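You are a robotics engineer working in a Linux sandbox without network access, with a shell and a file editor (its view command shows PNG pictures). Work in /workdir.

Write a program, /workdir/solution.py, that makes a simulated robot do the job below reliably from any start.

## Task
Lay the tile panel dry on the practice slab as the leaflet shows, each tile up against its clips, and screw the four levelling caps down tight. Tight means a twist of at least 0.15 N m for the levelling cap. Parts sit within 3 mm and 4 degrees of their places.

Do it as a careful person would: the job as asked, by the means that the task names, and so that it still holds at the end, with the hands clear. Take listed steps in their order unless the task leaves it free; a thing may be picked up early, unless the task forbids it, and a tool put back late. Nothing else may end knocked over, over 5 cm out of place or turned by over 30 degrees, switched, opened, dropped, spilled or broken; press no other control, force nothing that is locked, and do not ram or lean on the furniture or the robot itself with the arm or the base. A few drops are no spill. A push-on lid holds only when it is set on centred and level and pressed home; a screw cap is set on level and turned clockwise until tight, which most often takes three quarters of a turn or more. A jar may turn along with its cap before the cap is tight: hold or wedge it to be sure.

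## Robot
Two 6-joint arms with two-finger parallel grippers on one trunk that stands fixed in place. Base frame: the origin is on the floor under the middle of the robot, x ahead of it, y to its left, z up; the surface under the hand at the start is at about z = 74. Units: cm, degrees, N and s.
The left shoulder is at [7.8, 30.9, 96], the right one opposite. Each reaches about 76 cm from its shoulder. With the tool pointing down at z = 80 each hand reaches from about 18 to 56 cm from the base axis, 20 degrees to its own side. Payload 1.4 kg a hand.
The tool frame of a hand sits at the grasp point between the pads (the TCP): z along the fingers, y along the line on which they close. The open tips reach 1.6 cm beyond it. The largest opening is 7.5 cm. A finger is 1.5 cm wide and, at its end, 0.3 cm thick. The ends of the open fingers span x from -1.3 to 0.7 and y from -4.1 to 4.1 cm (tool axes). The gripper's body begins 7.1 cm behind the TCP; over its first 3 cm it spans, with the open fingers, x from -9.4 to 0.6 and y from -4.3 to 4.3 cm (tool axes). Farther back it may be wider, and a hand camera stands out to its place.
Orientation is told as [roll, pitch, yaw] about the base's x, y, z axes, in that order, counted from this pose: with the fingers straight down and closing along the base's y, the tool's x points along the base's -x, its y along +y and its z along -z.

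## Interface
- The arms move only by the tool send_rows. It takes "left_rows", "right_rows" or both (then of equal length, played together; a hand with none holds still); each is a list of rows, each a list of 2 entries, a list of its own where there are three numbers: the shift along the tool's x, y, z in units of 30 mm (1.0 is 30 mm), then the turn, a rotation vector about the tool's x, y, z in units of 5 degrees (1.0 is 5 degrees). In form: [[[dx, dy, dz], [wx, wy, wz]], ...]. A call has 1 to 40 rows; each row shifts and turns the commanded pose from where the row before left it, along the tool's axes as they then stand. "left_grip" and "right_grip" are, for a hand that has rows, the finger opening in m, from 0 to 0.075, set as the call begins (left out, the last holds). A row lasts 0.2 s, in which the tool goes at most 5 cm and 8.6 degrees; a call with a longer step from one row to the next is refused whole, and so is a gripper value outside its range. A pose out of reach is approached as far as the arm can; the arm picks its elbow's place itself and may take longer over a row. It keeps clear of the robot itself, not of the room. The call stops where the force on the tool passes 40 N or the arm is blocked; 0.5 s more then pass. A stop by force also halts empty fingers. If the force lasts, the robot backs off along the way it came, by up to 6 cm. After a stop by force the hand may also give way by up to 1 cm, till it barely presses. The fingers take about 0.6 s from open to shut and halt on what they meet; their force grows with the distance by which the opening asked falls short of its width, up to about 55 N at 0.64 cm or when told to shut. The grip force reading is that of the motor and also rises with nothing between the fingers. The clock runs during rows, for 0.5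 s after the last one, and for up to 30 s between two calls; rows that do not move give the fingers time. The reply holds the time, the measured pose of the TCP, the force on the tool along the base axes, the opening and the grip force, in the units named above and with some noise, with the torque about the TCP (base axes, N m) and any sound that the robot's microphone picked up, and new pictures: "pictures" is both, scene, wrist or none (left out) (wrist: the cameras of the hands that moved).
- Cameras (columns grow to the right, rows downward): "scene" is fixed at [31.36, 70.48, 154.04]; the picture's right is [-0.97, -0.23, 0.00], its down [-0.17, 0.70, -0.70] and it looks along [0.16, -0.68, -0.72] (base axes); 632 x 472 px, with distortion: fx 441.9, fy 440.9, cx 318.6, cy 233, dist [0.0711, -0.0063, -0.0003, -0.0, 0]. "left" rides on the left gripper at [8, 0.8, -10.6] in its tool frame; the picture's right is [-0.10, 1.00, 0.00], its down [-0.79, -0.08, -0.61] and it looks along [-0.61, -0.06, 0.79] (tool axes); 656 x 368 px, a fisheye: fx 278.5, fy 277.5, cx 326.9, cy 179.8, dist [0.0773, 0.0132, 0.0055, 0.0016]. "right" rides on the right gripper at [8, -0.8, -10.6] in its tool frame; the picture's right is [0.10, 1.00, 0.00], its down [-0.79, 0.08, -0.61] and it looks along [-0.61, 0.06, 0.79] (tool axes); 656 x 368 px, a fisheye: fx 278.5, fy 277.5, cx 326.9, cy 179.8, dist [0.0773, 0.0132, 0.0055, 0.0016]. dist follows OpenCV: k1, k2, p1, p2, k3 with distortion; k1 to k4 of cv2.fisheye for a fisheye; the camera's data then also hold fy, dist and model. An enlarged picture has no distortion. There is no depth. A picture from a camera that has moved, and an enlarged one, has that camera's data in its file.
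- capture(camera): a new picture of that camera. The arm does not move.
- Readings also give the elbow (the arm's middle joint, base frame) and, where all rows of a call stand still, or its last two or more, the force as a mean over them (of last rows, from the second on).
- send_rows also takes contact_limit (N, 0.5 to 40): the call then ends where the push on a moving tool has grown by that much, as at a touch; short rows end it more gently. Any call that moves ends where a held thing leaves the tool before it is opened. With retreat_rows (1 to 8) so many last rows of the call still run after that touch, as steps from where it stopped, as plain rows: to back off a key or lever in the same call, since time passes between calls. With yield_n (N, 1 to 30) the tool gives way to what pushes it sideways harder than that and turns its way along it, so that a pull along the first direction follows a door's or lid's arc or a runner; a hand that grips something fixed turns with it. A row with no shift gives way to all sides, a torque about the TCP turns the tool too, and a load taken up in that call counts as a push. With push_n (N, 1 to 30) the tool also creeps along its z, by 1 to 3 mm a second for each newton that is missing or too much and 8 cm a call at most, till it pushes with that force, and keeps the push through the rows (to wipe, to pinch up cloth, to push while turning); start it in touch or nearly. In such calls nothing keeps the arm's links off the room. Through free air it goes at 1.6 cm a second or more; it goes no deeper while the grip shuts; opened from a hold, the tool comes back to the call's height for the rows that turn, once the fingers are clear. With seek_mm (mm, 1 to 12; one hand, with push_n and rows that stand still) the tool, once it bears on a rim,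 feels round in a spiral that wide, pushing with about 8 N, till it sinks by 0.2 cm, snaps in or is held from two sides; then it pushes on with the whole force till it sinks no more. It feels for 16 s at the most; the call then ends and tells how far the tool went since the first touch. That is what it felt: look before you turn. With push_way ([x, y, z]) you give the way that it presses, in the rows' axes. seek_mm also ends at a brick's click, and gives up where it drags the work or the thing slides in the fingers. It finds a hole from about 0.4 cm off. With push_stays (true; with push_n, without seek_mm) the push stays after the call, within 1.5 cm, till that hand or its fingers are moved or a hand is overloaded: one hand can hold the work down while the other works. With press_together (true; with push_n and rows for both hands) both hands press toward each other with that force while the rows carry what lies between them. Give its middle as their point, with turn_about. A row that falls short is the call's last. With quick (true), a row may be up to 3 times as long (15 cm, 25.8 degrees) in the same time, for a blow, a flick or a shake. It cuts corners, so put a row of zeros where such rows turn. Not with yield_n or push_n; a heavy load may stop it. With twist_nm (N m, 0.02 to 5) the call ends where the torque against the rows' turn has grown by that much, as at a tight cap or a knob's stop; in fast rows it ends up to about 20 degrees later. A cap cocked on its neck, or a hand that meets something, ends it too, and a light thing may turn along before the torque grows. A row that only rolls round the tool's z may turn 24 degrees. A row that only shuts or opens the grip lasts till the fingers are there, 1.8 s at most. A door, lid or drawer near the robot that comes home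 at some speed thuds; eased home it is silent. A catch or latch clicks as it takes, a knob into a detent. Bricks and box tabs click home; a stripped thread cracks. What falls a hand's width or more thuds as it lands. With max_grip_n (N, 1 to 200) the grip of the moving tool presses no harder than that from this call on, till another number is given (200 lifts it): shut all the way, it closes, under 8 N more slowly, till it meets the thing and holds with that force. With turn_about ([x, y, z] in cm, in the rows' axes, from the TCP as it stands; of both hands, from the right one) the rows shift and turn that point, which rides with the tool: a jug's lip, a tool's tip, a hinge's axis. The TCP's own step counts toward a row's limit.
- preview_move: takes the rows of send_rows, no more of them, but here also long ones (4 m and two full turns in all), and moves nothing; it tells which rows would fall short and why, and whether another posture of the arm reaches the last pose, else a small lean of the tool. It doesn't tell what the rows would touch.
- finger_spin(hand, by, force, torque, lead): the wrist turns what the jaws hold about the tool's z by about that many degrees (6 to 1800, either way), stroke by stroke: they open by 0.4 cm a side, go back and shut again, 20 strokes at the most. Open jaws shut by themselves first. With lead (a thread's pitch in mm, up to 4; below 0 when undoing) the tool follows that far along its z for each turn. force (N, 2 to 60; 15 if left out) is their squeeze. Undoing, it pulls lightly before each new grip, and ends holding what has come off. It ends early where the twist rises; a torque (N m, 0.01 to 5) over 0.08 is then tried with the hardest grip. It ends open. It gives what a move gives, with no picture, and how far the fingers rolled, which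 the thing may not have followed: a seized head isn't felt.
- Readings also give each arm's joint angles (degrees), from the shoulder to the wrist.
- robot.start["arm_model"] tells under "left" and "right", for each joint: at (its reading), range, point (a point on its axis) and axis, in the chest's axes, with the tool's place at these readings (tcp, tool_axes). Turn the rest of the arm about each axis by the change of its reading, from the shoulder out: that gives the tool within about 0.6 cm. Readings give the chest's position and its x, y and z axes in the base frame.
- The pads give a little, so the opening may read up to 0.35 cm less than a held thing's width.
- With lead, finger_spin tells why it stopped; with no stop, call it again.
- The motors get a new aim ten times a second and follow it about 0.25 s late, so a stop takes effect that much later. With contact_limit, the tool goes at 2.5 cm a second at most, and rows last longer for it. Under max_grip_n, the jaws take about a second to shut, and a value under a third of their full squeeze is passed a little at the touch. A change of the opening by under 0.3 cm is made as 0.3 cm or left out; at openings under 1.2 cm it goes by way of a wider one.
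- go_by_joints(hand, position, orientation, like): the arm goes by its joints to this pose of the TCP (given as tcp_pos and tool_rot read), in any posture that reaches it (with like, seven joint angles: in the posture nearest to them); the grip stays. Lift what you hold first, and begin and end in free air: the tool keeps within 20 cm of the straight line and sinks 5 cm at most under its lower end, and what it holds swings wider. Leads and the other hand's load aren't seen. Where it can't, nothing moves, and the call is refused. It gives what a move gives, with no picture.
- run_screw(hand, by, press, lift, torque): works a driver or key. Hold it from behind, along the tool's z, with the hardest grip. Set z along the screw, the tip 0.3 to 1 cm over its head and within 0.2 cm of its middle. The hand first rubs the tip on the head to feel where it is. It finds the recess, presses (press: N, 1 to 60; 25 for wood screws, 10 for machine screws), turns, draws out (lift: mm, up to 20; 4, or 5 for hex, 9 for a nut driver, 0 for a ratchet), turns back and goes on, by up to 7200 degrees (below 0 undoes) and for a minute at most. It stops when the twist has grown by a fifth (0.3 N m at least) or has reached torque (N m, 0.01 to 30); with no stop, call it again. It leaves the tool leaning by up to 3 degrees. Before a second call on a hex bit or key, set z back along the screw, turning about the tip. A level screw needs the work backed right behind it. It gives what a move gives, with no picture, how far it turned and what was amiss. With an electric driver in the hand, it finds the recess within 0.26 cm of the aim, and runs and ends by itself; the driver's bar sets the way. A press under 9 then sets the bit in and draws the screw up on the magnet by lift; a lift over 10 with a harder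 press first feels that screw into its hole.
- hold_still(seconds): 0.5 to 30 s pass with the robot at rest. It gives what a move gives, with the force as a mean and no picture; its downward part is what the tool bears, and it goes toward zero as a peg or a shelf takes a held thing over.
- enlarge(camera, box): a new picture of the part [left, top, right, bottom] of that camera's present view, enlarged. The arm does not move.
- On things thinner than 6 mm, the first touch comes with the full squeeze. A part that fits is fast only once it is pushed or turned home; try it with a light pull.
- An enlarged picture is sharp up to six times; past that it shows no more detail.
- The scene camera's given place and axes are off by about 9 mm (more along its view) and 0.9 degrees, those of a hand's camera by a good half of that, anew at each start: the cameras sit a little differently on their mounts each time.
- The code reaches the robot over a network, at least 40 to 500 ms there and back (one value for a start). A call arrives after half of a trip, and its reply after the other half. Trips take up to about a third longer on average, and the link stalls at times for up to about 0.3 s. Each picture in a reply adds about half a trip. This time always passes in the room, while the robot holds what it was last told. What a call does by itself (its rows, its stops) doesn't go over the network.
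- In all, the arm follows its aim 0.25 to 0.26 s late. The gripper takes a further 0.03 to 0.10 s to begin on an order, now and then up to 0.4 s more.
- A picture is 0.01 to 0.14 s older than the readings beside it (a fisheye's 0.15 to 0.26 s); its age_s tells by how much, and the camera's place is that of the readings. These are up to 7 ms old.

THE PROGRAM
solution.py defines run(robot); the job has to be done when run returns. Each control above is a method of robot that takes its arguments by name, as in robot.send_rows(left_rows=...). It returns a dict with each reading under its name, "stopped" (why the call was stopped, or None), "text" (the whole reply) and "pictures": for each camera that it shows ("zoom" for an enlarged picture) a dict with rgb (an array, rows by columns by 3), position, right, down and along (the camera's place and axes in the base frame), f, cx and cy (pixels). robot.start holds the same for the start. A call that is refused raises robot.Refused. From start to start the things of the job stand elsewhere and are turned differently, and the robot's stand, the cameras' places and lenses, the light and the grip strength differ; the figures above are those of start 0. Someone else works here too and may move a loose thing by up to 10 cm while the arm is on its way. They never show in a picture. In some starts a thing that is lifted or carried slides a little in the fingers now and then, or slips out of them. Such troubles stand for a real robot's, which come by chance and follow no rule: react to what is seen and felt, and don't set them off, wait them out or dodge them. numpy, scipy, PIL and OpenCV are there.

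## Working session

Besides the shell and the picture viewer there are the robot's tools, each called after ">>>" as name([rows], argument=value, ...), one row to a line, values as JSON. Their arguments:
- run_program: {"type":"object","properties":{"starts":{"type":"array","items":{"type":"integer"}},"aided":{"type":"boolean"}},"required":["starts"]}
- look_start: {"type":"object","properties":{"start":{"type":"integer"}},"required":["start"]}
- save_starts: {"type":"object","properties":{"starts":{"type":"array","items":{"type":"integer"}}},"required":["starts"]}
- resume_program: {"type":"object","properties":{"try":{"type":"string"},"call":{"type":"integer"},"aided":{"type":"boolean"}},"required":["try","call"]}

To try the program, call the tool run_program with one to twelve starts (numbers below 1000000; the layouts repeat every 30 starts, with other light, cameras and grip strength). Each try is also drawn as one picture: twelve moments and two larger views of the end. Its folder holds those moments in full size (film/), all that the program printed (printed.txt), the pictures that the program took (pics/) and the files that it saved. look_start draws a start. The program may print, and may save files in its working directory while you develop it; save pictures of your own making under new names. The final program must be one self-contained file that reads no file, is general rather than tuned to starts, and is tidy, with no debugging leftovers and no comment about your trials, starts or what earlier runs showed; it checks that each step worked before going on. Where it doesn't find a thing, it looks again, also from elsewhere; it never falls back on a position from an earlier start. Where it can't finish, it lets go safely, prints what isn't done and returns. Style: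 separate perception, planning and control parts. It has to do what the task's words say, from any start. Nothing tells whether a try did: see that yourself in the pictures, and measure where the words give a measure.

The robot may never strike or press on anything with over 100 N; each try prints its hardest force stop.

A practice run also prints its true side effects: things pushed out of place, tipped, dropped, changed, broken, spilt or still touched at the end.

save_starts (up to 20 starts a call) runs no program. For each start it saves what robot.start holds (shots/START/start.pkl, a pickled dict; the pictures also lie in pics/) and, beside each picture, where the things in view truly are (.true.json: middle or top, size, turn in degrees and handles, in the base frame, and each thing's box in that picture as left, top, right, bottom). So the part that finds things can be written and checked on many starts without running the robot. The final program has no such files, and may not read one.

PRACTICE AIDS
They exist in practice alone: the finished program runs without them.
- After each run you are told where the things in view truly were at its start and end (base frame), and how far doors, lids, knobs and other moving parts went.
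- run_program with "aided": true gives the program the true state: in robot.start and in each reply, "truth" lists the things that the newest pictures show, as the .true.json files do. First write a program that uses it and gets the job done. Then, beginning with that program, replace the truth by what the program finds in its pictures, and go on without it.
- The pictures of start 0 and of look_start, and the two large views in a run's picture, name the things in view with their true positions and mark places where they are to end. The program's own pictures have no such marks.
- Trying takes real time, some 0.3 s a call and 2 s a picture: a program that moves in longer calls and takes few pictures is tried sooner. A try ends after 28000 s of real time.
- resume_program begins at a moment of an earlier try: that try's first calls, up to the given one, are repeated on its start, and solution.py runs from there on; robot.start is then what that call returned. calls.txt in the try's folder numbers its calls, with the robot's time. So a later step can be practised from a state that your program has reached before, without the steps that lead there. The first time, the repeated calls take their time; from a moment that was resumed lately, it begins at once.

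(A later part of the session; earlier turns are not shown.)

```bash
cd /workdir; ls; ls dev dev/src dev/exp; wc -l dev/src/*; cat dev/mk.sh; tail -5 /tmp/monitor.log
```

```text
__pycache__
dev
pics
runs
shots
solution.py
start0
dev:
an1.py
an2.py
an3.py
an4.py
an5.py
an6.py
an7.py
ba.py
base0.py
cal.pkl
cal2.pkl
cal3.pkl
ds.py
ds2.py
dump.py
ed.py
eng0.py
exp
fing.pkl
kin0.py
lib.py
lin.pkl
mk.sh
mkcal.py
montage.py
p1.py
p2.py
p3.py
p4.py
rec.py
src
src_bak_1227a
t1.py
t10.py
t11.py
t12.py
t13.py
t14.py
t15.py
t16.py
t17.py
t18.py
t19.py
t2.py
t20.py
t21.py
t22.py
t23.py
t3.py
t30.py
t31.py
t32.py
t33.py
t34.py
t35.py
t4.py
t5.py
t6.py
t7.py
t8.py
t9.py
t_cal.py
t_cal2.py
t_kin.py
t_slab.py
tp.py
tr.py
tri.py
truth.py
view
vw.py

dev/exp:
e1.py
e10.py
e2.py
e3.py
e4.py
e5.py
e6.py
e7.py
e8.py
e9.py

dev/src:
00_head.py
10_geometry.py
20_things.py
30_vision.py
40_arm_model.py
50_search.py
55_scene.py
60_room.py
62_grips.py
64_routes.py
66_pushes.py
70_arm.py
80_skills.py
82_hands.py
90_job.py
    13 dev/src/00_head.py
   204 dev/src/10_geometry.py
   143 dev/src/20_things.py
   276 dev/src/30_vision.py
   144 dev/src/40_arm_model.py
   138 dev/src/50_search.py
   248 dev/src/55_scene.py
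   124 dev/src/60_room.py
   204 dev/src/62_grips.py
   197 dev/src/64_routes.py
    89 dev/src/66_pushes.py
   266 dev/src/70_arm.py
   126 dev/src/80_skills.py
   261 dev/src/82_hands.py
   201 dev/src/90_job.py
  2634 total
#!/bin/bash
# mk.sh [experiment.py] : builds solution.py with recorder; "final" builds the clean one
cd /workdir/dev
if [ "$1" = final ]; then cat src/*.py | grep -v '# DEV$' > ../solution.py
else cat src/*.py $1 rec.py > ../solution.py; fi
python3 -m py_compile ../solution.py && wc -l ../solution.py
00:26:07 343
00:27:07 340
00:28:07 341
00:29:07 298
00:30:07 311
```

```bash
cd /workdir/dev; cat src/00_head.py src/10_geometry.py src/20_things.py
```

```text
"""Lays a dry tile panel on the practice slab and screws its levelling caps tight."""

import contextlib
import functools
import itertools
import math
from dataclasses import dataclass, field

import cv2
import numpy as np
from scipy import linalg, ndimage
from scipy.spatial import ConvexHull
from scipy.spatial.transform import Rotation


# =============================================================================
# Geometry: poses are 4 x 4 matrices, lengths are in cm, angles in degrees
# =============================================================================

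X_AXIS, Y_AXIS, UP = np.eye(3)
FINGERS_DOWN = np.diag([-1.0, 1.0, -1.0])


def unit(v):
    v = np.asarray(v, float)
    return v / np.maximum(np.linalg.norm(v, axis=-1, keepdims=True), 1e-12)


def norm(v):
    return float(np.linalg.norm(v))


def columns(rows):
    return tuple(np.array(column) for column in zip(*rows))


def lowest_at(values):
    """The index of the least value of an array."""
    return np.unravel_index(values.argmin(), values.shape)


def turn(vector):
    """Rotation matrix of a rotation vector."""
    return cv2.Rodrigues(np.radians(np.asarray(vector, float)))[0]


def turn_vector(rotation):
    return np.degrees(Rotation.from_matrix(rotation).as_rotvec())


def turn_between(a, b):
    """The shortest rotation vector that takes direction a to direction b."""
    axis = np.cross(a, b)
    return unit(axis) * math.degrees(math.atan2(norm(axis), np.dot(a, b)))


def pose(position=(0, 0, 0), rotation=None):
    result = np.eye(4)
    result[:3, 3] = position
    if rotation is not None:
        result[:3, :3] = rotation
    return result


def flat_pose(position, yaw=0.0):
    return pose(position, turn(UP * yaw))


def inverse(p):
    return pose(-p[:3, :3].T @ p[:3, 3], p[:3, :3].T)


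def apply(p, points):
    return np.asarray(points, float) @ p[:3, :3].T + p[:3, 3]


def shifted(poses, shift):
    result = np.array(poses)
    result[..., :3, 3] += shift
    return result


def turned_about(p, vector, centre):
    rotation = turn(vector)
    return pose(centre + rotation @ (p[:3, 3] - centre), rotation @ p[:3, :3])


def moved(p, twist):
    """The pose shifted by twist[:3] and turned about its origin by twist[3:], in outer axes."""
    return pose(p[:3, 3] + twist[:3], turn(twist[3:]) @ p[:3, :3])


def twist_between(a, b):
    """The twist that moves pose a to pose b."""
    return np.concatenate([b[:3, 3] - a[:3, 3], turn_vector(b[:3, :3] @ a[:3, :3].T)])


def yaw_of(p):
    return math.degrees(math.atan2(p[1, 0], p[0, 0]))


def lean_of(p):
    return math.degrees(math.acos(min(1.0, max(-1.0, p[2, 2]))))


def wrap(angle, period=360.0):
    return (angle + period / 2) % period - period / 2


def tool_rotation(yaw, tilt=0.0, roll=0.0):
    """Fingers down, tilted forward about their closing line, rolled sideways, then yawed."""
    return turn(UP * yaw) @ turn(X_AXIS * roll) @ turn(Y_AXIS * -tilt) @ FINGERS_DOWN


def spread_of(shifts, turns, axes=np.eye(3)):
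    """Covariance of a twist, from its standard deviations along the given axes."""
    sigmas = np.concatenate([np.broadcast_to(shifts, 3), np.broadcast_to(turns, 3)])
    root = np.kron(np.eye(2), axes) * sigmas
    return root @ root.T


def spread_at(spread, lever):
    """A twist's spread, told for a point that lies at a lever's end."""
    carry = np.eye(6)
    carry[:3, 3:] = np.radians(np.cross(np.eye(3), lever).T)
    return carry @ spread @ carry.T


def derivative(function, x, step=1e-3):
    """Jacobian, as twists, of a function that gives a pose."""
    at_x = function(x)
    return np.stack([twist_between(at_x, function(x + step * e)) for e in np.eye(len(x))], 1) / step


class Solid:
    """A convex solid: its corners, its face planes and the edges between its faces."""

    def __init__(self, corners):
        self.corners = np.asarray(corners, float)
        hull = ConvexHull(self.corners)
        self.planes = np.unique(hull.equations.round(6), axis=0)
        self.triangles = list(zip(self.corners[hull.simplices], hull.equations[:, :3]))
        self.edges = []
        for i, neighbours in enumerate(hull.neighbors):
            for k, j in enumerate(neighbours):
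                one, other = hull.equations[i, :3], hull.equations[j, :3]
                if i < j and one @ other < 0.9995:
                    a, b = self.corners[np.delete(hull.simplices[i], k)]
                    self.edges.append((a, b, one, other))

    def crossed(self, start, ends, margin=0.0):
        """Which straight stretches from one start pass through the solid, grown by the margin."""
        at_start = self.planes[:, :3] @ start + self.planes[:, 3] - margin
        change = (ends - start) @ self.planes[:, :3].T
        change[np.abs(change) < 1e-9] = 1e-9
        share = -at_start / change
        enter = np.where(change < 0, share, 0.0).max(axis=-1)
        leave = np.where(change > 0, share, 1.0).min(axis=-1)
        return np.maximum(enter, 0.0) < np.minimum(leave, 1.0)

    def distance(self, points):
        """How far points lie outside the solid, along its face normals."""
        return (points @ self.planes[:, :3].T + self.planes[:, 3]).max(axis=-1)


def oblong(half_x, half_y, z, centre=(0.0, 0.0)):
    return [(centre[0] + i * half_x, centre[1] + j * half_y, z)
            for i, j in ((-1, -1), (1, -1), (1, 1), (-1, 1))]


def block(half_x, half_y, low, high, centre=(0.0, 0.0)):
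    return Solid(oblong(half_x, half_y, low, centre) + oblong(half_x, half_y, high, centre))


def ring(radius, z, count=24):
    angles = np.arange(count) * 2 * np.pi / count
    return [(radius * np.cos(a), radius * np.sin(a), z) for a in angles]


class Shape:
    """A thing as convex solids, with points along the edges by which pictures show it.

    Each point has the direction of its edge and the normals of the two faces that meet there.
    Where lines are given, each by its ends and its outward direction, they stand for the edges.
    Marks are edges within the outline, such as the rim of a hole, each with the number of its solid.
    """

    def __init__(self, solids, spacing, lines=(), marks=(), most_points=100):
        self.solids = solids
        self.corners = np.concatenate([solid.corners for solid in solids])
        self.centre = (self.corners.min(axis=0) + self.corners.max(axis=0)) / 2
        self.radius = np.linalg.norm(self.corners - self.centre, axis=1).max()
        edges = ([(a, b, outward, outward, -1) for a, b, outward in lines]
                 or [edge + (i,) for i, solid in enumerate(solids) for edge in solid.edges])
        rows = []
        for marked, (a, b, one, other, owner) in [(False, edge) for edge in edges] + [(True, mark) for mark in marks]:
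            count = min(max(1, round(norm(b - a) / spacing)), most_points)
            for share in (np.arange(count) + 0.5) / count:
                rows.append((a + share * (b - a), unit(b - a), one, other, owner, marked))
        self.points, self.along, self.one, self.other, self.owner, self.marked = columns(rows)

    def skin(self):
        """Points strewn over the surface, and its normals there."""
        triangles, normals = columns(pair for solid in self.solids for pair in solid.triangles)
        areas = np.linalg.norm(np.cross(triangles[:, 1] - triangles[:, 0], triangles[:, 2] - triangles[:, 0]), axis=1)
        random = np.random.default_rng(0)
        chosen = random.choice(len(areas), 300, p=areas / areas.sum())
        points = np.einsum("ni,nij->nj", random.dirichlet((1, 1, 1), len(chosen)), triangles[chosen])
        outside = self.distance(points + 0.05 * normals[chosen]) > 0
        return points[outside], normals[chosen][outside]

    def distance(self, points):
        return np.min([solid.distance(points) for solid in self.solids], axis=0)

    def hides(self, eye, points, margin):
        return np.any([solid.crossed(eye, points, margin) for solid in self.solids], axis=0)


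# =============================================================================
# The things of the job. The work frame lies on the middle of the slab's top, with x across the
# slab away from the robot and y along it. A part's frame lies in the middle of its underside.
# =============================================================================

SLAB_HALF = (11.54, 17.555)
TABLE_Z, BOARD_Z = -2.2, -1.0
SLAB_Z_IN_BASE = 76.2
ROW_PITCH, TILE_PITCH = 5.36, 10.36
POCKET_HALF, POCKET_DEPTH = (1.553, 1.849), 0.2
GROOVE_HALF, GROOVE_DEPTH, GROOVE_Y = (7.925, 0.534), 0.3, 15.996
POCKETS = [(i * ROW_PITCH / 2, j * TILE_PITCH / 2) for i in (1, -1) for j in (1, -1)]
GROOVES = [(0.0, GROOVE_Y), (0.0, -GROOVE_Y)]
TILE_THICKNESS, STRAP_TOP, CAP_HEIGHT = 1.0, 3.12, 3.4
THREAD_LENGTH, THREAD_PITCH = 1.25, 0.3


def over_slab(points, margin=0.0):
    return (np.abs(points[..., :2]) < np.add(SLAB_HALF, margin)).all(axis=-1)


def rim(centre, half, around_hollow):
    """The four lines round an oblong on the slab's top, each with the direction off that top."""
    corners = np.array(oblong(*half, 0.0, centre))
    sides = zip(corners, np.roll(corners, -1, axis=0))
    return [(a, b, unit(np.cross(UP, b - a)) * (1 if around_hollow else -1)) for a, b in sides]


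def slab_shape():
    lines = rim((0.0, 0.0), SLAB_HALF, False)
    lines += [line for centre in POCKETS for line in rim(centre, POCKET_HALF, True)]
    lines += [line for centre in GROOVES for line in rim(centre, GROOVE_HALF, True)]
    return Shape([block(*SLAB_HALF, TABLE_Z, 0.0)], 0.5, lines)


def clip_shape():
    strap = Solid(oblong(0.145, 0.73, 0.19) + oblong(0.145, 0.73, 2.86) + oblong(0.04, 0.52, STRAP_TOP))
    rib = Solid(oblong(1.31, 0.14, 0.19) + oblong(1.31, 0.14, 0.62) + oblong(1.31, 0.02, 0.8))
    return Shape([block(1.5, 1.8, 0.0, 0.17), strap, rib], 0.3)


def loop(corners, facing, outward, solid):
    """Marks round a face; the faces next to it look outward, or inward round a hole."""
    corners = np.array(corners)
    return [(a, b, facing, unit(unit(np.cross(b - a, UP)) * outward + facing * (outward < 0)), solid)
            for a, b in zip(corners, np.roll(corners, -1, axis=0))]


def cap_shape():
    flange = Solid(ring(1.88, 0.0) + ring(1.88, 0.49) + ring(1.31, 1.08))
    body = Solid(ring(1.32, 1.08) + ring(1.32, CAP_HEIGHT))
    marks = (loop(ring(0.77, CAP_HEIGHT, 12), UP, -1, 1) + loop(ring(0.8, 0.35, 12), -UP, -1, 0)
             + loop(ring(1.88, 0.49), UP, 1, 0))
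    return Shape([flange, body], 0.4, marks=marks)


def tile_shape():
    solid = Solid(oblong(2.37, 4.87, 0.0) + oblong(2.5, 5.0, 0.13) + oblong(2.5, 5.0, 0.92) + oblong(2.42, 4.92, 1.0))
    return Shape([solid], 0.5, marks=loop(oblong(2.47, 4.97, 0.97), UP, 1, 0))


def trim_shape():
    solid = Solid(oblong(7.765, 0.415, 0.0) + oblong(7.85, 0.5, 0.085) + oblong(7.85, 0.5, 1.25) + oblong(7.85, 0.45, 1.3))
    return Shape([solid], 0.17, most_points=32)


@dataclass(eq=False)
class Kind:
    """A kind of thing. Its colours are blobs in the space of log(r/g), log(b/g) and the log of
    the brightness, all against the slab's grey: each is a middle and three widths.
    growth tells by how many pixels its outline usually looks too wide."""
    name: str
    sort: str
    shape: Shape
    colours: list
    growth: float = 0.0


TILE_SHAPE = tile_shape()
SLAB = Kind("slab", "slab", slab_shape(), [((0, 0, -0.1), (0.12, 0.12, 0.45))])
WHITE = Kind("white tile", "tile", TILE_SHAPE, [((0.0, 0.015, 0.13), (0.04, 0.07, 0.15)),
                                                ((0.07, -0.1, -0.35), (0.035, 0.05, 0.2))])
GREEN = Kind("green tile", "tile", TILE_SHAPE, [((-0.33, -0.12, -0.7), (0.08, 0.06, 0.35)),
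                                                ((-0.16, -0.05, -0.25), (0.04, 0.04, 0.15))], -0.8)
BLACK = Kind("black tile", "tile", TILE_SHAPE, [((0.01, 0.01, -0.85), (0.035, 0.05, 0.25))], -0.35)
TRIM = Kind("edge trim", "trim", trim_shape(),
            [((0.2, -0.6, -0.35), (0.04, 0.07, 0.3)), ((0.38, -0.9, -0.8), (0.06, 0.15, 0.3))])
CLIP = Kind("levelling clip", "clip", clip_shape(), [((0.24, -1.55, -0.55), (0.06, 0.3, 0.4)),
                                                    ((0.1, -0.95, -0.15), (0.05, 0.15, 0.25))])
CAP = Kind("levelling cap", "cap", cap_shape(), [((1.1, -0.17, -0.95), (0.17, 0.13, 0.4)),
                                                ((1.0, -0.1, -1.9), (0.17, 0.13, 0.3))])
STOCK = {CLIP: 4, CAP: 4, GREEN: 4, WHITE: 4, BLACK: 1, TRIM: 2}


@dataclass(eq=False)
class Part:
    kind: Kind
    pose: np.ndarray
    spread: np.ndarray = None
    credit: float = 0.0
    placed: bool = False
    failed_grips: list = field(default_factory=list)

    @property
    def centre(self):
        return apply(self.pose, self.kind.shape.centre)

    def distance(self, points):
        return self.kind.shape.distance(apply(inverse(self.pose), points))


# A finger in the tool frame, with y counted outward from its pad. Its sections, from the tip on,
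# are z, least x, greatest x and thickness; its outline is the one that the hand's camera sees.
FINGER_TIP = 1.46
FINGER_SECTIONS = [(FINGER_TIP, -0.6, 0.6, 0.28), (-1.4, -3.1, 0.6, 0.76), (-4.0, -6.0, 0.6, 1.9),
                   (-4.7, -9.4, 0.6, 2.2), (-6.6, -9.4, 0.6, 2.5)]
FINGER_OUTLINE = [(-3.98, 0.148, -2.53), (-1.86, 0.004, -0.15), (-0.557, 0.0, 1.297), (-0.228, 0.003, 1.336),
                  (0.488, 0.006, 1.342), (0.598, 0.234, 1.339), (0.567, 0.311, 1.155), (0.581, 0.759, -1.403),
                  (0.603, 1.46, -3.12)]
WIDEST_OPENING = 7.5


@functools.lru_cache(maxsize=64)
def hand_shape(opening):
    """The gripper with its fingers that far open, in the tool frame."""
    def corners(side, z, least, greatest, thickness):
        return [(x, side * (opening / 2 + y), z) for x in (least, greatest) for y in (0, thickness)]

    fingers = [Solid(corners(side, *a) + corners(side, *b))
               for side in (1, -1) for a, b in zip(FINGER_SECTIONS, FINGER_SECTIONS[1:])]
    return Shape(fingers + [block(5.1, 4.3, -10.1, -6.1, (-4.4, 0.0))], 0.4)


def open_fingers(opening):
    lines = []
    for side in (1, -1):
        points = (np.array(FINGER_OUTLINE) + Y_AXIS * opening / 2) * (1, side, 1)
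        outward = [-side * Y_AXIS] * 4 + [UP] + [side * Y_AXIS] * 3
        lines += zip(points, points[1:], outward)
    shape = Shape([block(2.0, opening / 2, -3.0, 1.4)], 0.15, lines)
    return Kind("fingers", "hand", shape, [((0, 0, -1.5), (0.2, 0.2, 0.5))])
```

```bash
cd /workdir/dev; cat src/30_vision.py src/40_arm_model.py
```

```text
# =============================================================================
# Perception: pictures, and fitting the edges of a known shape to them
# =============================================================================

def colour_space(colours):
    red, green, blue = np.moveaxis(np.maximum(colours, 0) + 0.04, -1, 0)
    return np.stack([np.log(red / green), np.log(blue / green), np.log((red + green + blue) / 3)], -1)


def likeness(kind, colours):
    """From 0 to 1, how well the colours suit a kind of thing."""
    features = colour_space(colours)
    apart = np.min([(((features - np.float32(middle)) / np.float32(widths)) ** 2).sum(axis=-1)
                    for middle, widths in kind.colours], axis=0)
    return 1 / (1 + (apart / 6) ** 2)


class View:
    """One picture with its lens; its colours are given against the slab's grey."""

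    def __init__(self, picture, grey):
        self.image = cv2.GaussianBlur(np.float32(picture["rgb"] / grey), (0, 0), 0.6)
        self.size = np.array(self.image.shape[1::-1])
        self.focal = np.array([picture["f"], picture.get("fy", picture["f"])])
        self.centre = np.array([picture["cx"], picture["cy"]])
        self.bend = np.asarray(picture["dist"], float) if picture.get("model") == "fisheye" else None

    def project(self, points):
        """Pixels of points given in the camera's frame."""
        if self.bend is None:
            return points[..., :2] / np.maximum(points[..., 2:], 1e-3) * self.focal + self.centre
        aside = np.hypot(points[..., 0], points[..., 1])
        angle = np.arctan2(aside, points[..., 2])
        bent = angle * np.polyval([*self.bend[::-1], 1.0], angle * angle)
        return points[..., :2] * (bent / np.maximum(aside, 1e-9))[..., None] * self.focal + self.centre

    def rays(self, pixels):
        """Directions, in the camera's frame, in which the pixels look."""
        flat = (np.asarray(pixels, float) - self.centre) / self.focal
        if self.bend is None:
            return unit(np.concatenate([flat, np.ones_like(flat[..., :1])], -1))
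        bent = angle = np.linalg.norm(flat, axis=-1, keepdims=True)
        for _ in range(8):
            angle = (angle + bent / np.polyval([*self.bend[::-1], 1.0], angle * angle)) / 2
        return np.concatenate([unit(flat) * np.sin(angle), np.cos(angle)], -1)

    def shows(self, points, border=4):
        pixels = self.project(points)
        inside = ((pixels > border) & (pixels < self.size - 1 - border)).all(axis=-1)
        return inside & (unit(points)[..., 2] > 0.42)

    def colours(self, pixels):
        """Colours at a grid of pixels."""
        return cv2.remap(self.image, np.float32(pixels), None, cv2.INTER_LINEAR,
                         borderMode=cv2.BORDER_REPLICATE)


@dataclass
class Look:
    """The pictures taken from one place: a wide one first, then enlarged ones."""
    views: list
    eye: np.ndarray
    tool: np.ndarray
    opening: float
    anchored: bool = False

    def in_camera(self, points):
        return apply(inverse(self.eye), points)

    def behind_hand(self, points, margin):
        to_tool = inverse(self.tool)
        hand = hand_shape(round(self.opening, 1))
        return hand.hides(apply(to_tool, self.eye[:3, 3]), apply(to_tool, points), margin)

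    def hidden(self, points, others):
        """Which points lie behind the hand or the other parts, or too close to them to tell."""
        result = self.behind_hand(points, 0.12)
        eye = self.eye[:3, 3]
        sight = unit(points - eye)
        for part in others:
            shape, to_part = part.kind.shape, inverse(part.pose)
            centre = apply(part.pose, shape.centre) - eye
            near = centre @ centre - (sight @ centre) ** 2 < (shape.radius + 0.3) ** 2
            if near.any():
                result[near] |= shape.hides(apply(to_part, eye), apply(to_part, points[near]), 0.1)
        return result

    def sees(self, points):
        return self.views[0].shows(self.in_camera(points)) & ~self.behind_hand(points, 0.2)


def visible_edges(shape, placed, look, others):
    """The edge points of a shape that the camera should see, and which of them are its outline.

    Also gives the share of the outline that nothing else hides."""
    eye = apply(inverse(placed), look.eye[:3, 3])
    sight = unit(eye - shape.points)
    one, other = (sight * shape.one).sum(axis=1), (sight * shape.other).sum(axis=1)
    outline = ((one > 0) != (other > 0)) & ~shape.marked | (shape.owner < 0)
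    crease = (np.minimum(one, other) > 0.15) & (((shape.one * shape.other).sum(axis=1) < 0.6) | shape.marked)
    index = np.flatnonzero(outline | crease)
    for i, solid in enumerate(shape.solids if len(shape.solids) > 1 else ()):
        foreign = shape.owner[index] != i
        index = index[~(foreign & solid.crossed(eye, shape.points[index], 0.01))]
        beyond = shape.points[index] - 2 * shape.radius * sight[index]
        outline[index] &= ~((shape.owner[index] != i) & solid.crossed(eye, beyond))
    whole = max(1, outline[index].sum())
    if others is not None:
        index = index[~look.hidden(apply(placed, shape.points[index]), others)]
    return index, outline[index], whole


class Trace:
    """The edge points of a placed shape in one view, and what the picture holds across them.

    slope tells how many pixels each point moves outward for a twist of the shape; strength tells,
    for each point and each of the offsets, how much it looks like the shape's edge there.
    Points that a sharper view shows are left out. Where a part is sunk in the slab, its outline is the slab's rim.
    """

    def __init__(self, kind, placed, look, view, visible, reach, sharper=()):
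        shape, (index, outline, _) = kind.shape, visible
        points = apply(placed, shape.points[index])
        shown = view.shows(look.in_camera(points))
        for other in sharper:
            shown &= ~other.shows(look.in_camera(points))
        self.index, self.outline, points = index[shown], outline[shown], points[shown]
        self.count = len(self.index)
        if self.count == 0:
            return
        sunk = (points[:, 2] < 0) & over_slab(points) & (kind in (TRIM, CLIP))
        points[sunk, 2] = 0.0
        seen = look.in_camera(points)
        self.pixels = view.project(seen)
        flow = np.stack([view.project(seen + 1e-3 * axis) - self.pixels for axis in look.eye[:3, :3]], -1) / 1e-3
        along = unit(np.einsum("nij,nj->ni", flow, shape.along[self.index] @ placed[:3, :3].T))
        across = np.stack([-along[:, 1], along[:, 0]], 1)
        gain = np.einsum("ni,nij->nj", across, flow)
        outward = (shape.one + shape.other)[self.index] @ placed[:3, :3].T
        sign = np.where((gain * outward).sum(axis=1) < 0, -1.0, 1.0)[:, None]
        self.across, self.gain = across * sign, gain * sign
        free = self.gain - np.outer(self.gain[:, 2] * sunk, UP)
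        self.slope = np.concatenate([free, np.radians(np.cross(points - placed[:3, 3], free))], 1)
        self.step = 0.5 if reach <= 4 else 1.0
        self._read(kind, view, along, reach)

    def _read(self, kind, view, along, reach):
        near, far = round(1 / self.step), round(2 / self.step)
        count = math.ceil(reach / self.step) + far
        offsets = np.arange(-count, count + 1) * self.step
        line = self.pixels[:, None] + self.across[:, None] * offsets[:, None]
        profile = sum(view.colours(line + k * along[:, None]) for k in (-1, 0, 1)) / 3
        self.offsets = offsets[far:-far]
        inner, outer = profile[:, far - near:-far - near], profile[:, far + near:near - far]
        self.contrast = np.linalg.norm(inner - outer, axis=-1)
        relative = self.contrast / (np.linalg.norm(inner + outer, axis=-1) / 2 + 0.25)
        alike = likeness(kind, profile)
        inside, outside = alike[:, :-2 * far], alike[:, 2 * far:]
        if kind.sort == "slab":
            plausible = inside * ((inner - outer).sum(axis=-1) > 0)
        else:
            plausible = np.where(self.outline[:, None], (0.15 + 0.85 * inside) * (1 - 0.7 * outside),
                                 0.5 * np.minimum(inside, outside))
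        self.strength = plausible * relative ** 2 / (relative ** 2 + 0.07 ** 2)

    def matches(self, expected, tolerance):
        """For each point the offset and the strength of the best edge near where it is expected."""
        before, at, after = self.contrast[:, :-2], self.contrast[:, 1:-1], self.contrast[:, 2:]
        strength = self.strength[:, 1:-1] * (at >= before) * (at > after)
        nearness = np.exp(-0.5 * ((self.offsets[1:-1] - expected[:, None]) / tolerance) ** 2)
        best = np.arange(self.count), np.argmax(strength * nearness * np.sqrt(at), axis=1)
        bend = np.minimum(before[best] - 2 * at[best] + after[best], -1e-6)
        between = np.clip(0.5 * (before[best] - after[best]) / bend, -0.5, 0.5)
        return self.offsets[1:-1][best[1]] + between * self.step, strength[best]


@dataclass
class Fit:
    """agreement: the share of the visible outline that the picture bears out;
    seen: the share of the whole outline that is visible."""
    pose: np.ndarray
    spread: np.ndarray
    agreement: float
    seen: float

    def holds(self, agreement=0.6, seen=0.25):
        return self.agreement >= agreement and self.seen >= seen


def search_twist(trace, spread, offset, information, doubt):
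    """The twist that brings most edge points onto edges.

    Twists are drawn from the spread; the best of them are pulled in on ever sharper edges."""
    rows = np.arange(0, trace.count, 1 + trace.count // 160)
    slope = trace.slope[rows]
    twists = np.random.default_rng(0).standard_normal((1200, 6)) @ np.linalg.cholesky(spread).T
    twists[0] = 0

    def read(table):
        cells = np.rint((twists @ slope.T - trace.offsets[0]) / trace.step).astype(int) + 1
        return np.pad(table, ((0, 0), (1, 1)))[np.arange(len(rows)), cells.clip(0, table.shape[1] + 1)]

    def ranked(support):
        penalty = 0.003 * (((twists + offset) @ information) * (twists + offset)).sum(axis=1)
        return twists[np.argsort(penalty - read(support).mean(axis=1))]

    for blur, kept in zip(np.geomspace(max(doubt / 3, 1.2), 0.8, 4), (40, 24, 12, 6)):
        apart = trace.offsets[:, None] - trace.offsets
        bell = np.exp(-0.5 * (apart / blur) ** 2) * trace.step
        mass = trace.strength[rows] @ bell
        pull = trace.strength[rows] @ (bell * apart) / (mass + 1e-3)
        support = np.tanh(mass / 2)
        twists = ranked(support)[:kept]
        for _ in range(3):
            weighted = slope.T * read(support)[:, None] / (4 * blur ** 2)
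            push = np.einsum("kin,kn->ki", weighted, read(pull)) * 1.4 - (twists + offset) @ information
            twists = twists + np.linalg.solve(weighted @ slope + information, push[..., None])[..., 0]
    return ranked(support)[0]


def refine_twist(kind, traces, offset, information, tolerance):
    """The twist that fits the nearest edges best, with its spread and the share of edges that bear it out.

    Blur and rounded edges make an outline look a little wider or narrower; that is fitted too."""
    outline = np.concatenate([trace.outline for trace in traces])
    pixels_per_cm = np.concatenate([np.linalg.norm(trace.gain, axis=1) for trace in traces])
    slope = np.c_[np.concatenate([trace.slope for trace in traces]), outline * np.hypot(0.3, 0.012 * pixels_per_cm)]
    noise = np.hypot(0.35, 0.015 * pixels_per_cm)
    found = [trace.matches(np.zeros(trace.count), tolerance * 1.5) for trace in traces]
    offsets, strength = (np.concatenate(column) for column in zip(*found))
    prior, usual = linalg.block_diag(information, 1.0), np.r_[-offset, kind.growth / 0.33]
    twist = np.r_[np.zeros(6), usual[6]]
    for _ in range(5):
        misfit = (offsets - slope @ twist) / (noise * tolerance)
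        weights = strength / (1 + misfit ** 2) ** 2 / noise ** 2 / 3
        total = prior + slope.T @ (slope * weights[:, None])
        twist = np.linalg.solve(total, slope.T @ (weights * offsets) + prior @ usual)
    support = (np.abs(offsets - slope @ twist) < 2.2 * noise) & (strength > 0.12)
    weights = np.where(outline, 1.0, min(0.3, 0.2 * outline.sum() / max(1, (~outline).sum())))
    return twist[:6], np.linalg.inv(total)[:6, :6], float(support @ weights / max(weights.sum(), 1))


def fit_shape(kind, guess, spread, look, others=(), scope=1.0):
    """Fits a kind's shape to the pictures, from a guess at its pose with that spread.

    others are the parts that may hide it; with None, not even the hand can.
    scope is the share of the spread that is searched for the best edges."""
    information, placed = np.linalg.inv(spread), guess

    def traces(views, reach):
        visible = visible_edges(kind.shape, placed, look, others)
        found = [Trace(kind, placed, look, view, visible, reach, views[i + 1:]) for i, view in enumerate(views)]
        return [trace for trace in found if trace.count], visible[2]

    def searched(view, doubted):
        for trace in traces([view], 1)[0]:
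            doubt = np.sqrt(np.einsum("ni,ij,nj->n", trace.slope, doubted, trace.slope).mean())
            if doubt > 0.8 and trace.count >= 8:
                trace = traces([view], min(3 * doubt + 2, 40))[0][0]
                return moved(placed, search_twist(trace, doubted, twist_between(guess, placed), information, doubt))
        return placed

    for scale in (scope, 0.35 * scope):
        placed = searched(look.views[0], spread * scale ** 2)
    for views in [look.views[:1]] + [look.views] * (len(look.views) > 1):
        for tolerance in (3.0, 1.8, 1.5):
            found, whole = traces(views, min(4, 2 * tolerance))
            if sum(trace.count for trace in found) < 8:
                return Fit(guess, spread, 0.0, 0.0)
            twist, narrowed, agreement = refine_twist(kind, found, twist_between(guess, placed), information, tolerance)
            placed = moved(placed, twist)
        if len(views) < len(look.views):
            placed = searched(look.views[-1], np.linalg.inv(information + np.linalg.inv(narrowed) / 6))
    return Fit(placed, narrowed, agreement, sum(trace.outline.sum() for trace in found) / whole)


# =============================================================================
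# Perception: where an arm really is, learnt from its pictures of the slab and of its own fingers
# =============================================================================

UPPER_ARM, FOREARM, ELBOW_BEND = 26.4, math.hypot(6.0, 24.5), math.degrees(math.atan2(6.0, 24.5))
SHOULDER_OFFSET, WRIST_LINK, TOOL_OFFSET = 2.0, 7.4, np.array([4.4, 0.0, 16.63])
LOWEST_JOINTS = np.array([-148.0, -88.0, 31.0, -88.0, 2.0, -118.0])
HIGHEST_JOINTS = np.array([173.0, 118.0, 175.0, 88.0, 178.0, 118.0])


class Linkage:
    """An arm's joints as its motors tell them, in the robot's base frame."""

    def __init__(self, side, chest):
        self.side = side
        self.shoulder = np.asarray(chest) + (6.0, 30.0 * side, 0.0)
        self.flange = np.array([[1, 0, 0], [0, 0, -side], [0, side, 0]], float)

    def chain(self, joints):
        """The points of shoulder, elbow, forearm's end and wrist, and the tool's pose."""
        swing = turn(UP * -self.side * joints[0])
        pitches = np.radians(np.cumsum(joints[1:4]) - (0, ELBOW_BEND, 0))
        links = np.stack([np.sin(pitches), np.zeros(3), np.cos(pitches)], 1) * [[UPPER_ARM], [FOREARM], [WRIST_LINK]]
        points = self.shoulder + np.cumsum(np.vstack([X_AXIS * SHOULDER_OFFSET, links]), axis=0) @ swing.T
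        rotation = (swing @ turn(Y_AXIS * sum(joints[1:4])) @ turn(X_AXIS * -self.side * joints[4])
                    @ turn(Y_AXIS * joints[5]) @ self.flange)
        return points, pose(points[3] + rotation @ TOOL_OFFSET, rotation)

    def tool(self, joints):
        return self.chain(joints)[1]

    def joints(self, tools):
        """The joint angles for poses of the tool. Beyond reach the elbow's angle runs out of range."""
        x, y, z = np.moveaxis(tools[..., :3, 3] - tools[..., :3, :3] @ TOOL_OFFSET - self.shoulder, -1, 0)
        swing = np.arctan2(y, x)
        east, north, up = np.moveaxis(tools[..., :3, :3], (-2, -1), (0, 1))
        outward, sideways = east * np.cos(swing) + north * np.sin(swing), north * np.cos(swing) - east * np.sin(swing)
        roll = np.arccos(np.clip(-self.side * sideways[2], -1, 1))
        pitch = np.arctan2(outward[2], up[2]) % (2 * np.pi)
        across = outward * np.cos(pitch) - up * np.sin(pitch)
        out = np.hypot(x, y) - SHOULDER_OFFSET - WRIST_LINK * np.sin(pitch)
        rise = z - WRIST_LINK * np.cos(pitch)
        cosine = (out * out + rise * rise - UPPER_ARM ** 2 - FOREARM ** 2) / (2 * UPPER_ARM * FOREARM)
        bend = np.arccos(np.clip(cosine, -1, 1))
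        lift = np.arctan2(out, rise) - np.arctan2(FOREARM * np.sin(bend), UPPER_ARM + FOREARM * np.cos(bend))
        elbow = bend + math.radians(ELBOW_BEND)
        return np.degrees(np.stack([-self.side * swing, lift, elbow - 2 * np.maximum(0, cosine - 1), pitch - lift - elbow,
                                    roll, self.side * np.arctan2(across[1], across[0])], -1))

    def levers(self, joints):
        """The lever with which the hand's weight turns each joint."""
        points, tool = self.chain(joints)
        weight = points[3] + 7.0 * tool[:3, 2]
        swing = turn(UP * -self.side * joints[0])
        out = (weight - points[:3]) @ swing[:, 0]
        aside = self.side * (weight - points[3]) @ swing[:, 1]
        return np.array([0.0, out[0] - 40.0, out[1] - 25.0, out[2], aside, 0.0])


class Calibration:
    """A Kalman filter over the errors of one arm: where its readings put the tool in the work frame.

    The state holds the joints' offsets, their play, their sag under the hand's weight, the shift
    and lean of the whole arm, the camera's seat on the hand, and a passing rest in the joints and
    in the tool's position that fades as the arm moves on.
    """

    OFFSET, PLAY, SAG, MOUNT, SEAT = (slice(i, i + 6) for i in range(0, 30, 6))
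    REST, JOINT_REST, TOOL_REST = slice(30, 39), slice(30, 36), slice(36, 39)
    REST_SIGMAS = np.array([0.09, 0.02, 0.02, 0.08, 0.04, 0.05, 0.025, 0.025, 0.025])

    def __init__(self, linkage, camera_in_tool):
        self.linkage, self.camera_in_tool = linkage, camera_in_tool
        self.base = pose((0, 0, -SLAB_Z_IN_BASE))
        self.state = np.zeros(39)
        self.state[self.OFFSET] = (0, 0.8, -0.3, 0, 0, 0)
        self.state[self.PLAY] = (0.22, 0.06, 0.02, 0.05, 0.15, 0.13)
        self.state[self.SAG] = (0, 0.004, 0, 0.045, 0.02, 0)
        self.state[self.MOUNT] = (0, 0, -0.4, 0, -0.9, 0)
        self.spread = np.diag(np.concatenate([
            (2.6, 1.0, 1.0, 2.2, 2.0, 2.5), [0.04] * 6, (1e-4, 0.008, 0.008, 0.02, 0.03, 1e-4),
            (2.5, 2.5, 0.5, 0.3, 0.5, 1e-4), [0.6] * 3, [0.45] * 3, self.REST_SIGMAS]) ** 2)

    def _true_joints(self, joints, slack, state):
        return (joints + state[self.OFFSET] + state[self.JOINT_REST] - state[self.PLAY] * slack
                + state[self.SAG] * self.linkage.levers(joints))

    def _mount(self, state):
        shoulder = pose(self.linkage.shoulder)
        return shifted(self.base @ moved(shoulder, state[self.MOUNT]) @ inverse(shoulder), state[self.TOOL_REST])

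    def tool(self, joints, slack, state=None):
        """The tool's pose for these readings; slack tells, from -1 to 1, which way each joint trails."""
        state = self.state if state is None else state
        return self._mount(state) @ self.linkage.tool(self._true_joints(joints, slack, state))

    def camera(self, state=None):
        """The camera's pose in the tool frame."""
        return moved(self.camera_in_tool, (self.state if state is None else state)[self.SEAT])

    def rough_joints(self, tools):
        return self.linkage.joints(inverse(self._mount(self.state)) @ tools) - self.state[self.OFFSET]

    def joints(self, tool):
        """The readings at which the tool stands at this pose, with each joint amid its play."""
        rough = self.rough_joints(tool)
        return 2 * rough + self.state[self.OFFSET] - self._true_joints(rough, 0.0, self.state)

    @property
    def play(self):
        return np.maximum(self.state[self.PLAY], 0.01)

    def travel(self, change):
        """Lets the passing rest fade after the joints have turned by that much."""
        fade = np.ones(39)
        fade[self.JOINT_REST] = np.exp(-0.05 - np.abs(change) / 1.5)
        fade[self.TOOL_REST] = math.exp(-0.02 - np.abs(change).max() / 20)
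        self.state *= fade
        self.spread *= np.outer(fade, fade)
        self.spread[self.REST, self.REST] += np.diag((1 - fade[self.REST] ** 2) * self.REST_SIGMAS ** 2)

    def unsettle(self, factor):
        self.spread[self.REST, self.REST] += np.diag(self.REST_SIGMAS ** 2) * factor

    def learn(self, shows, measure, doubt):
        """Learns from a fit. shows(state) is the pose at which a thing should be seen;
        measure(pose, spread) fits it, or gives None; doubt is the spread of one picture alone."""
        slope, expected = derivative(shows, self.state), shows(self.state)
        spread = slope @ self.spread @ slope.T + doubt
        fit = measure(expected, spread)
        if fit is None:
            return None
        misfit = twist_between(expected, fit.pose)
        surprise = misfit @ np.linalg.solve(spread, misfit) / 20
        if surprise > 1:
            self.unsettle(surprise)
            spread = slope @ self.spread @ slope.T + doubt * surprise
        gain = self.spread @ slope.T @ np.linalg.inv(spread)
        self.state = self.state + gain @ misfit
        self.state += gain @ (slope @ gain @ misfit - twist_between(expected, shows(self.state)))
        self.spread = self.spread - gain @ (spread - fit.spread) @ gain.T
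        return fit
```

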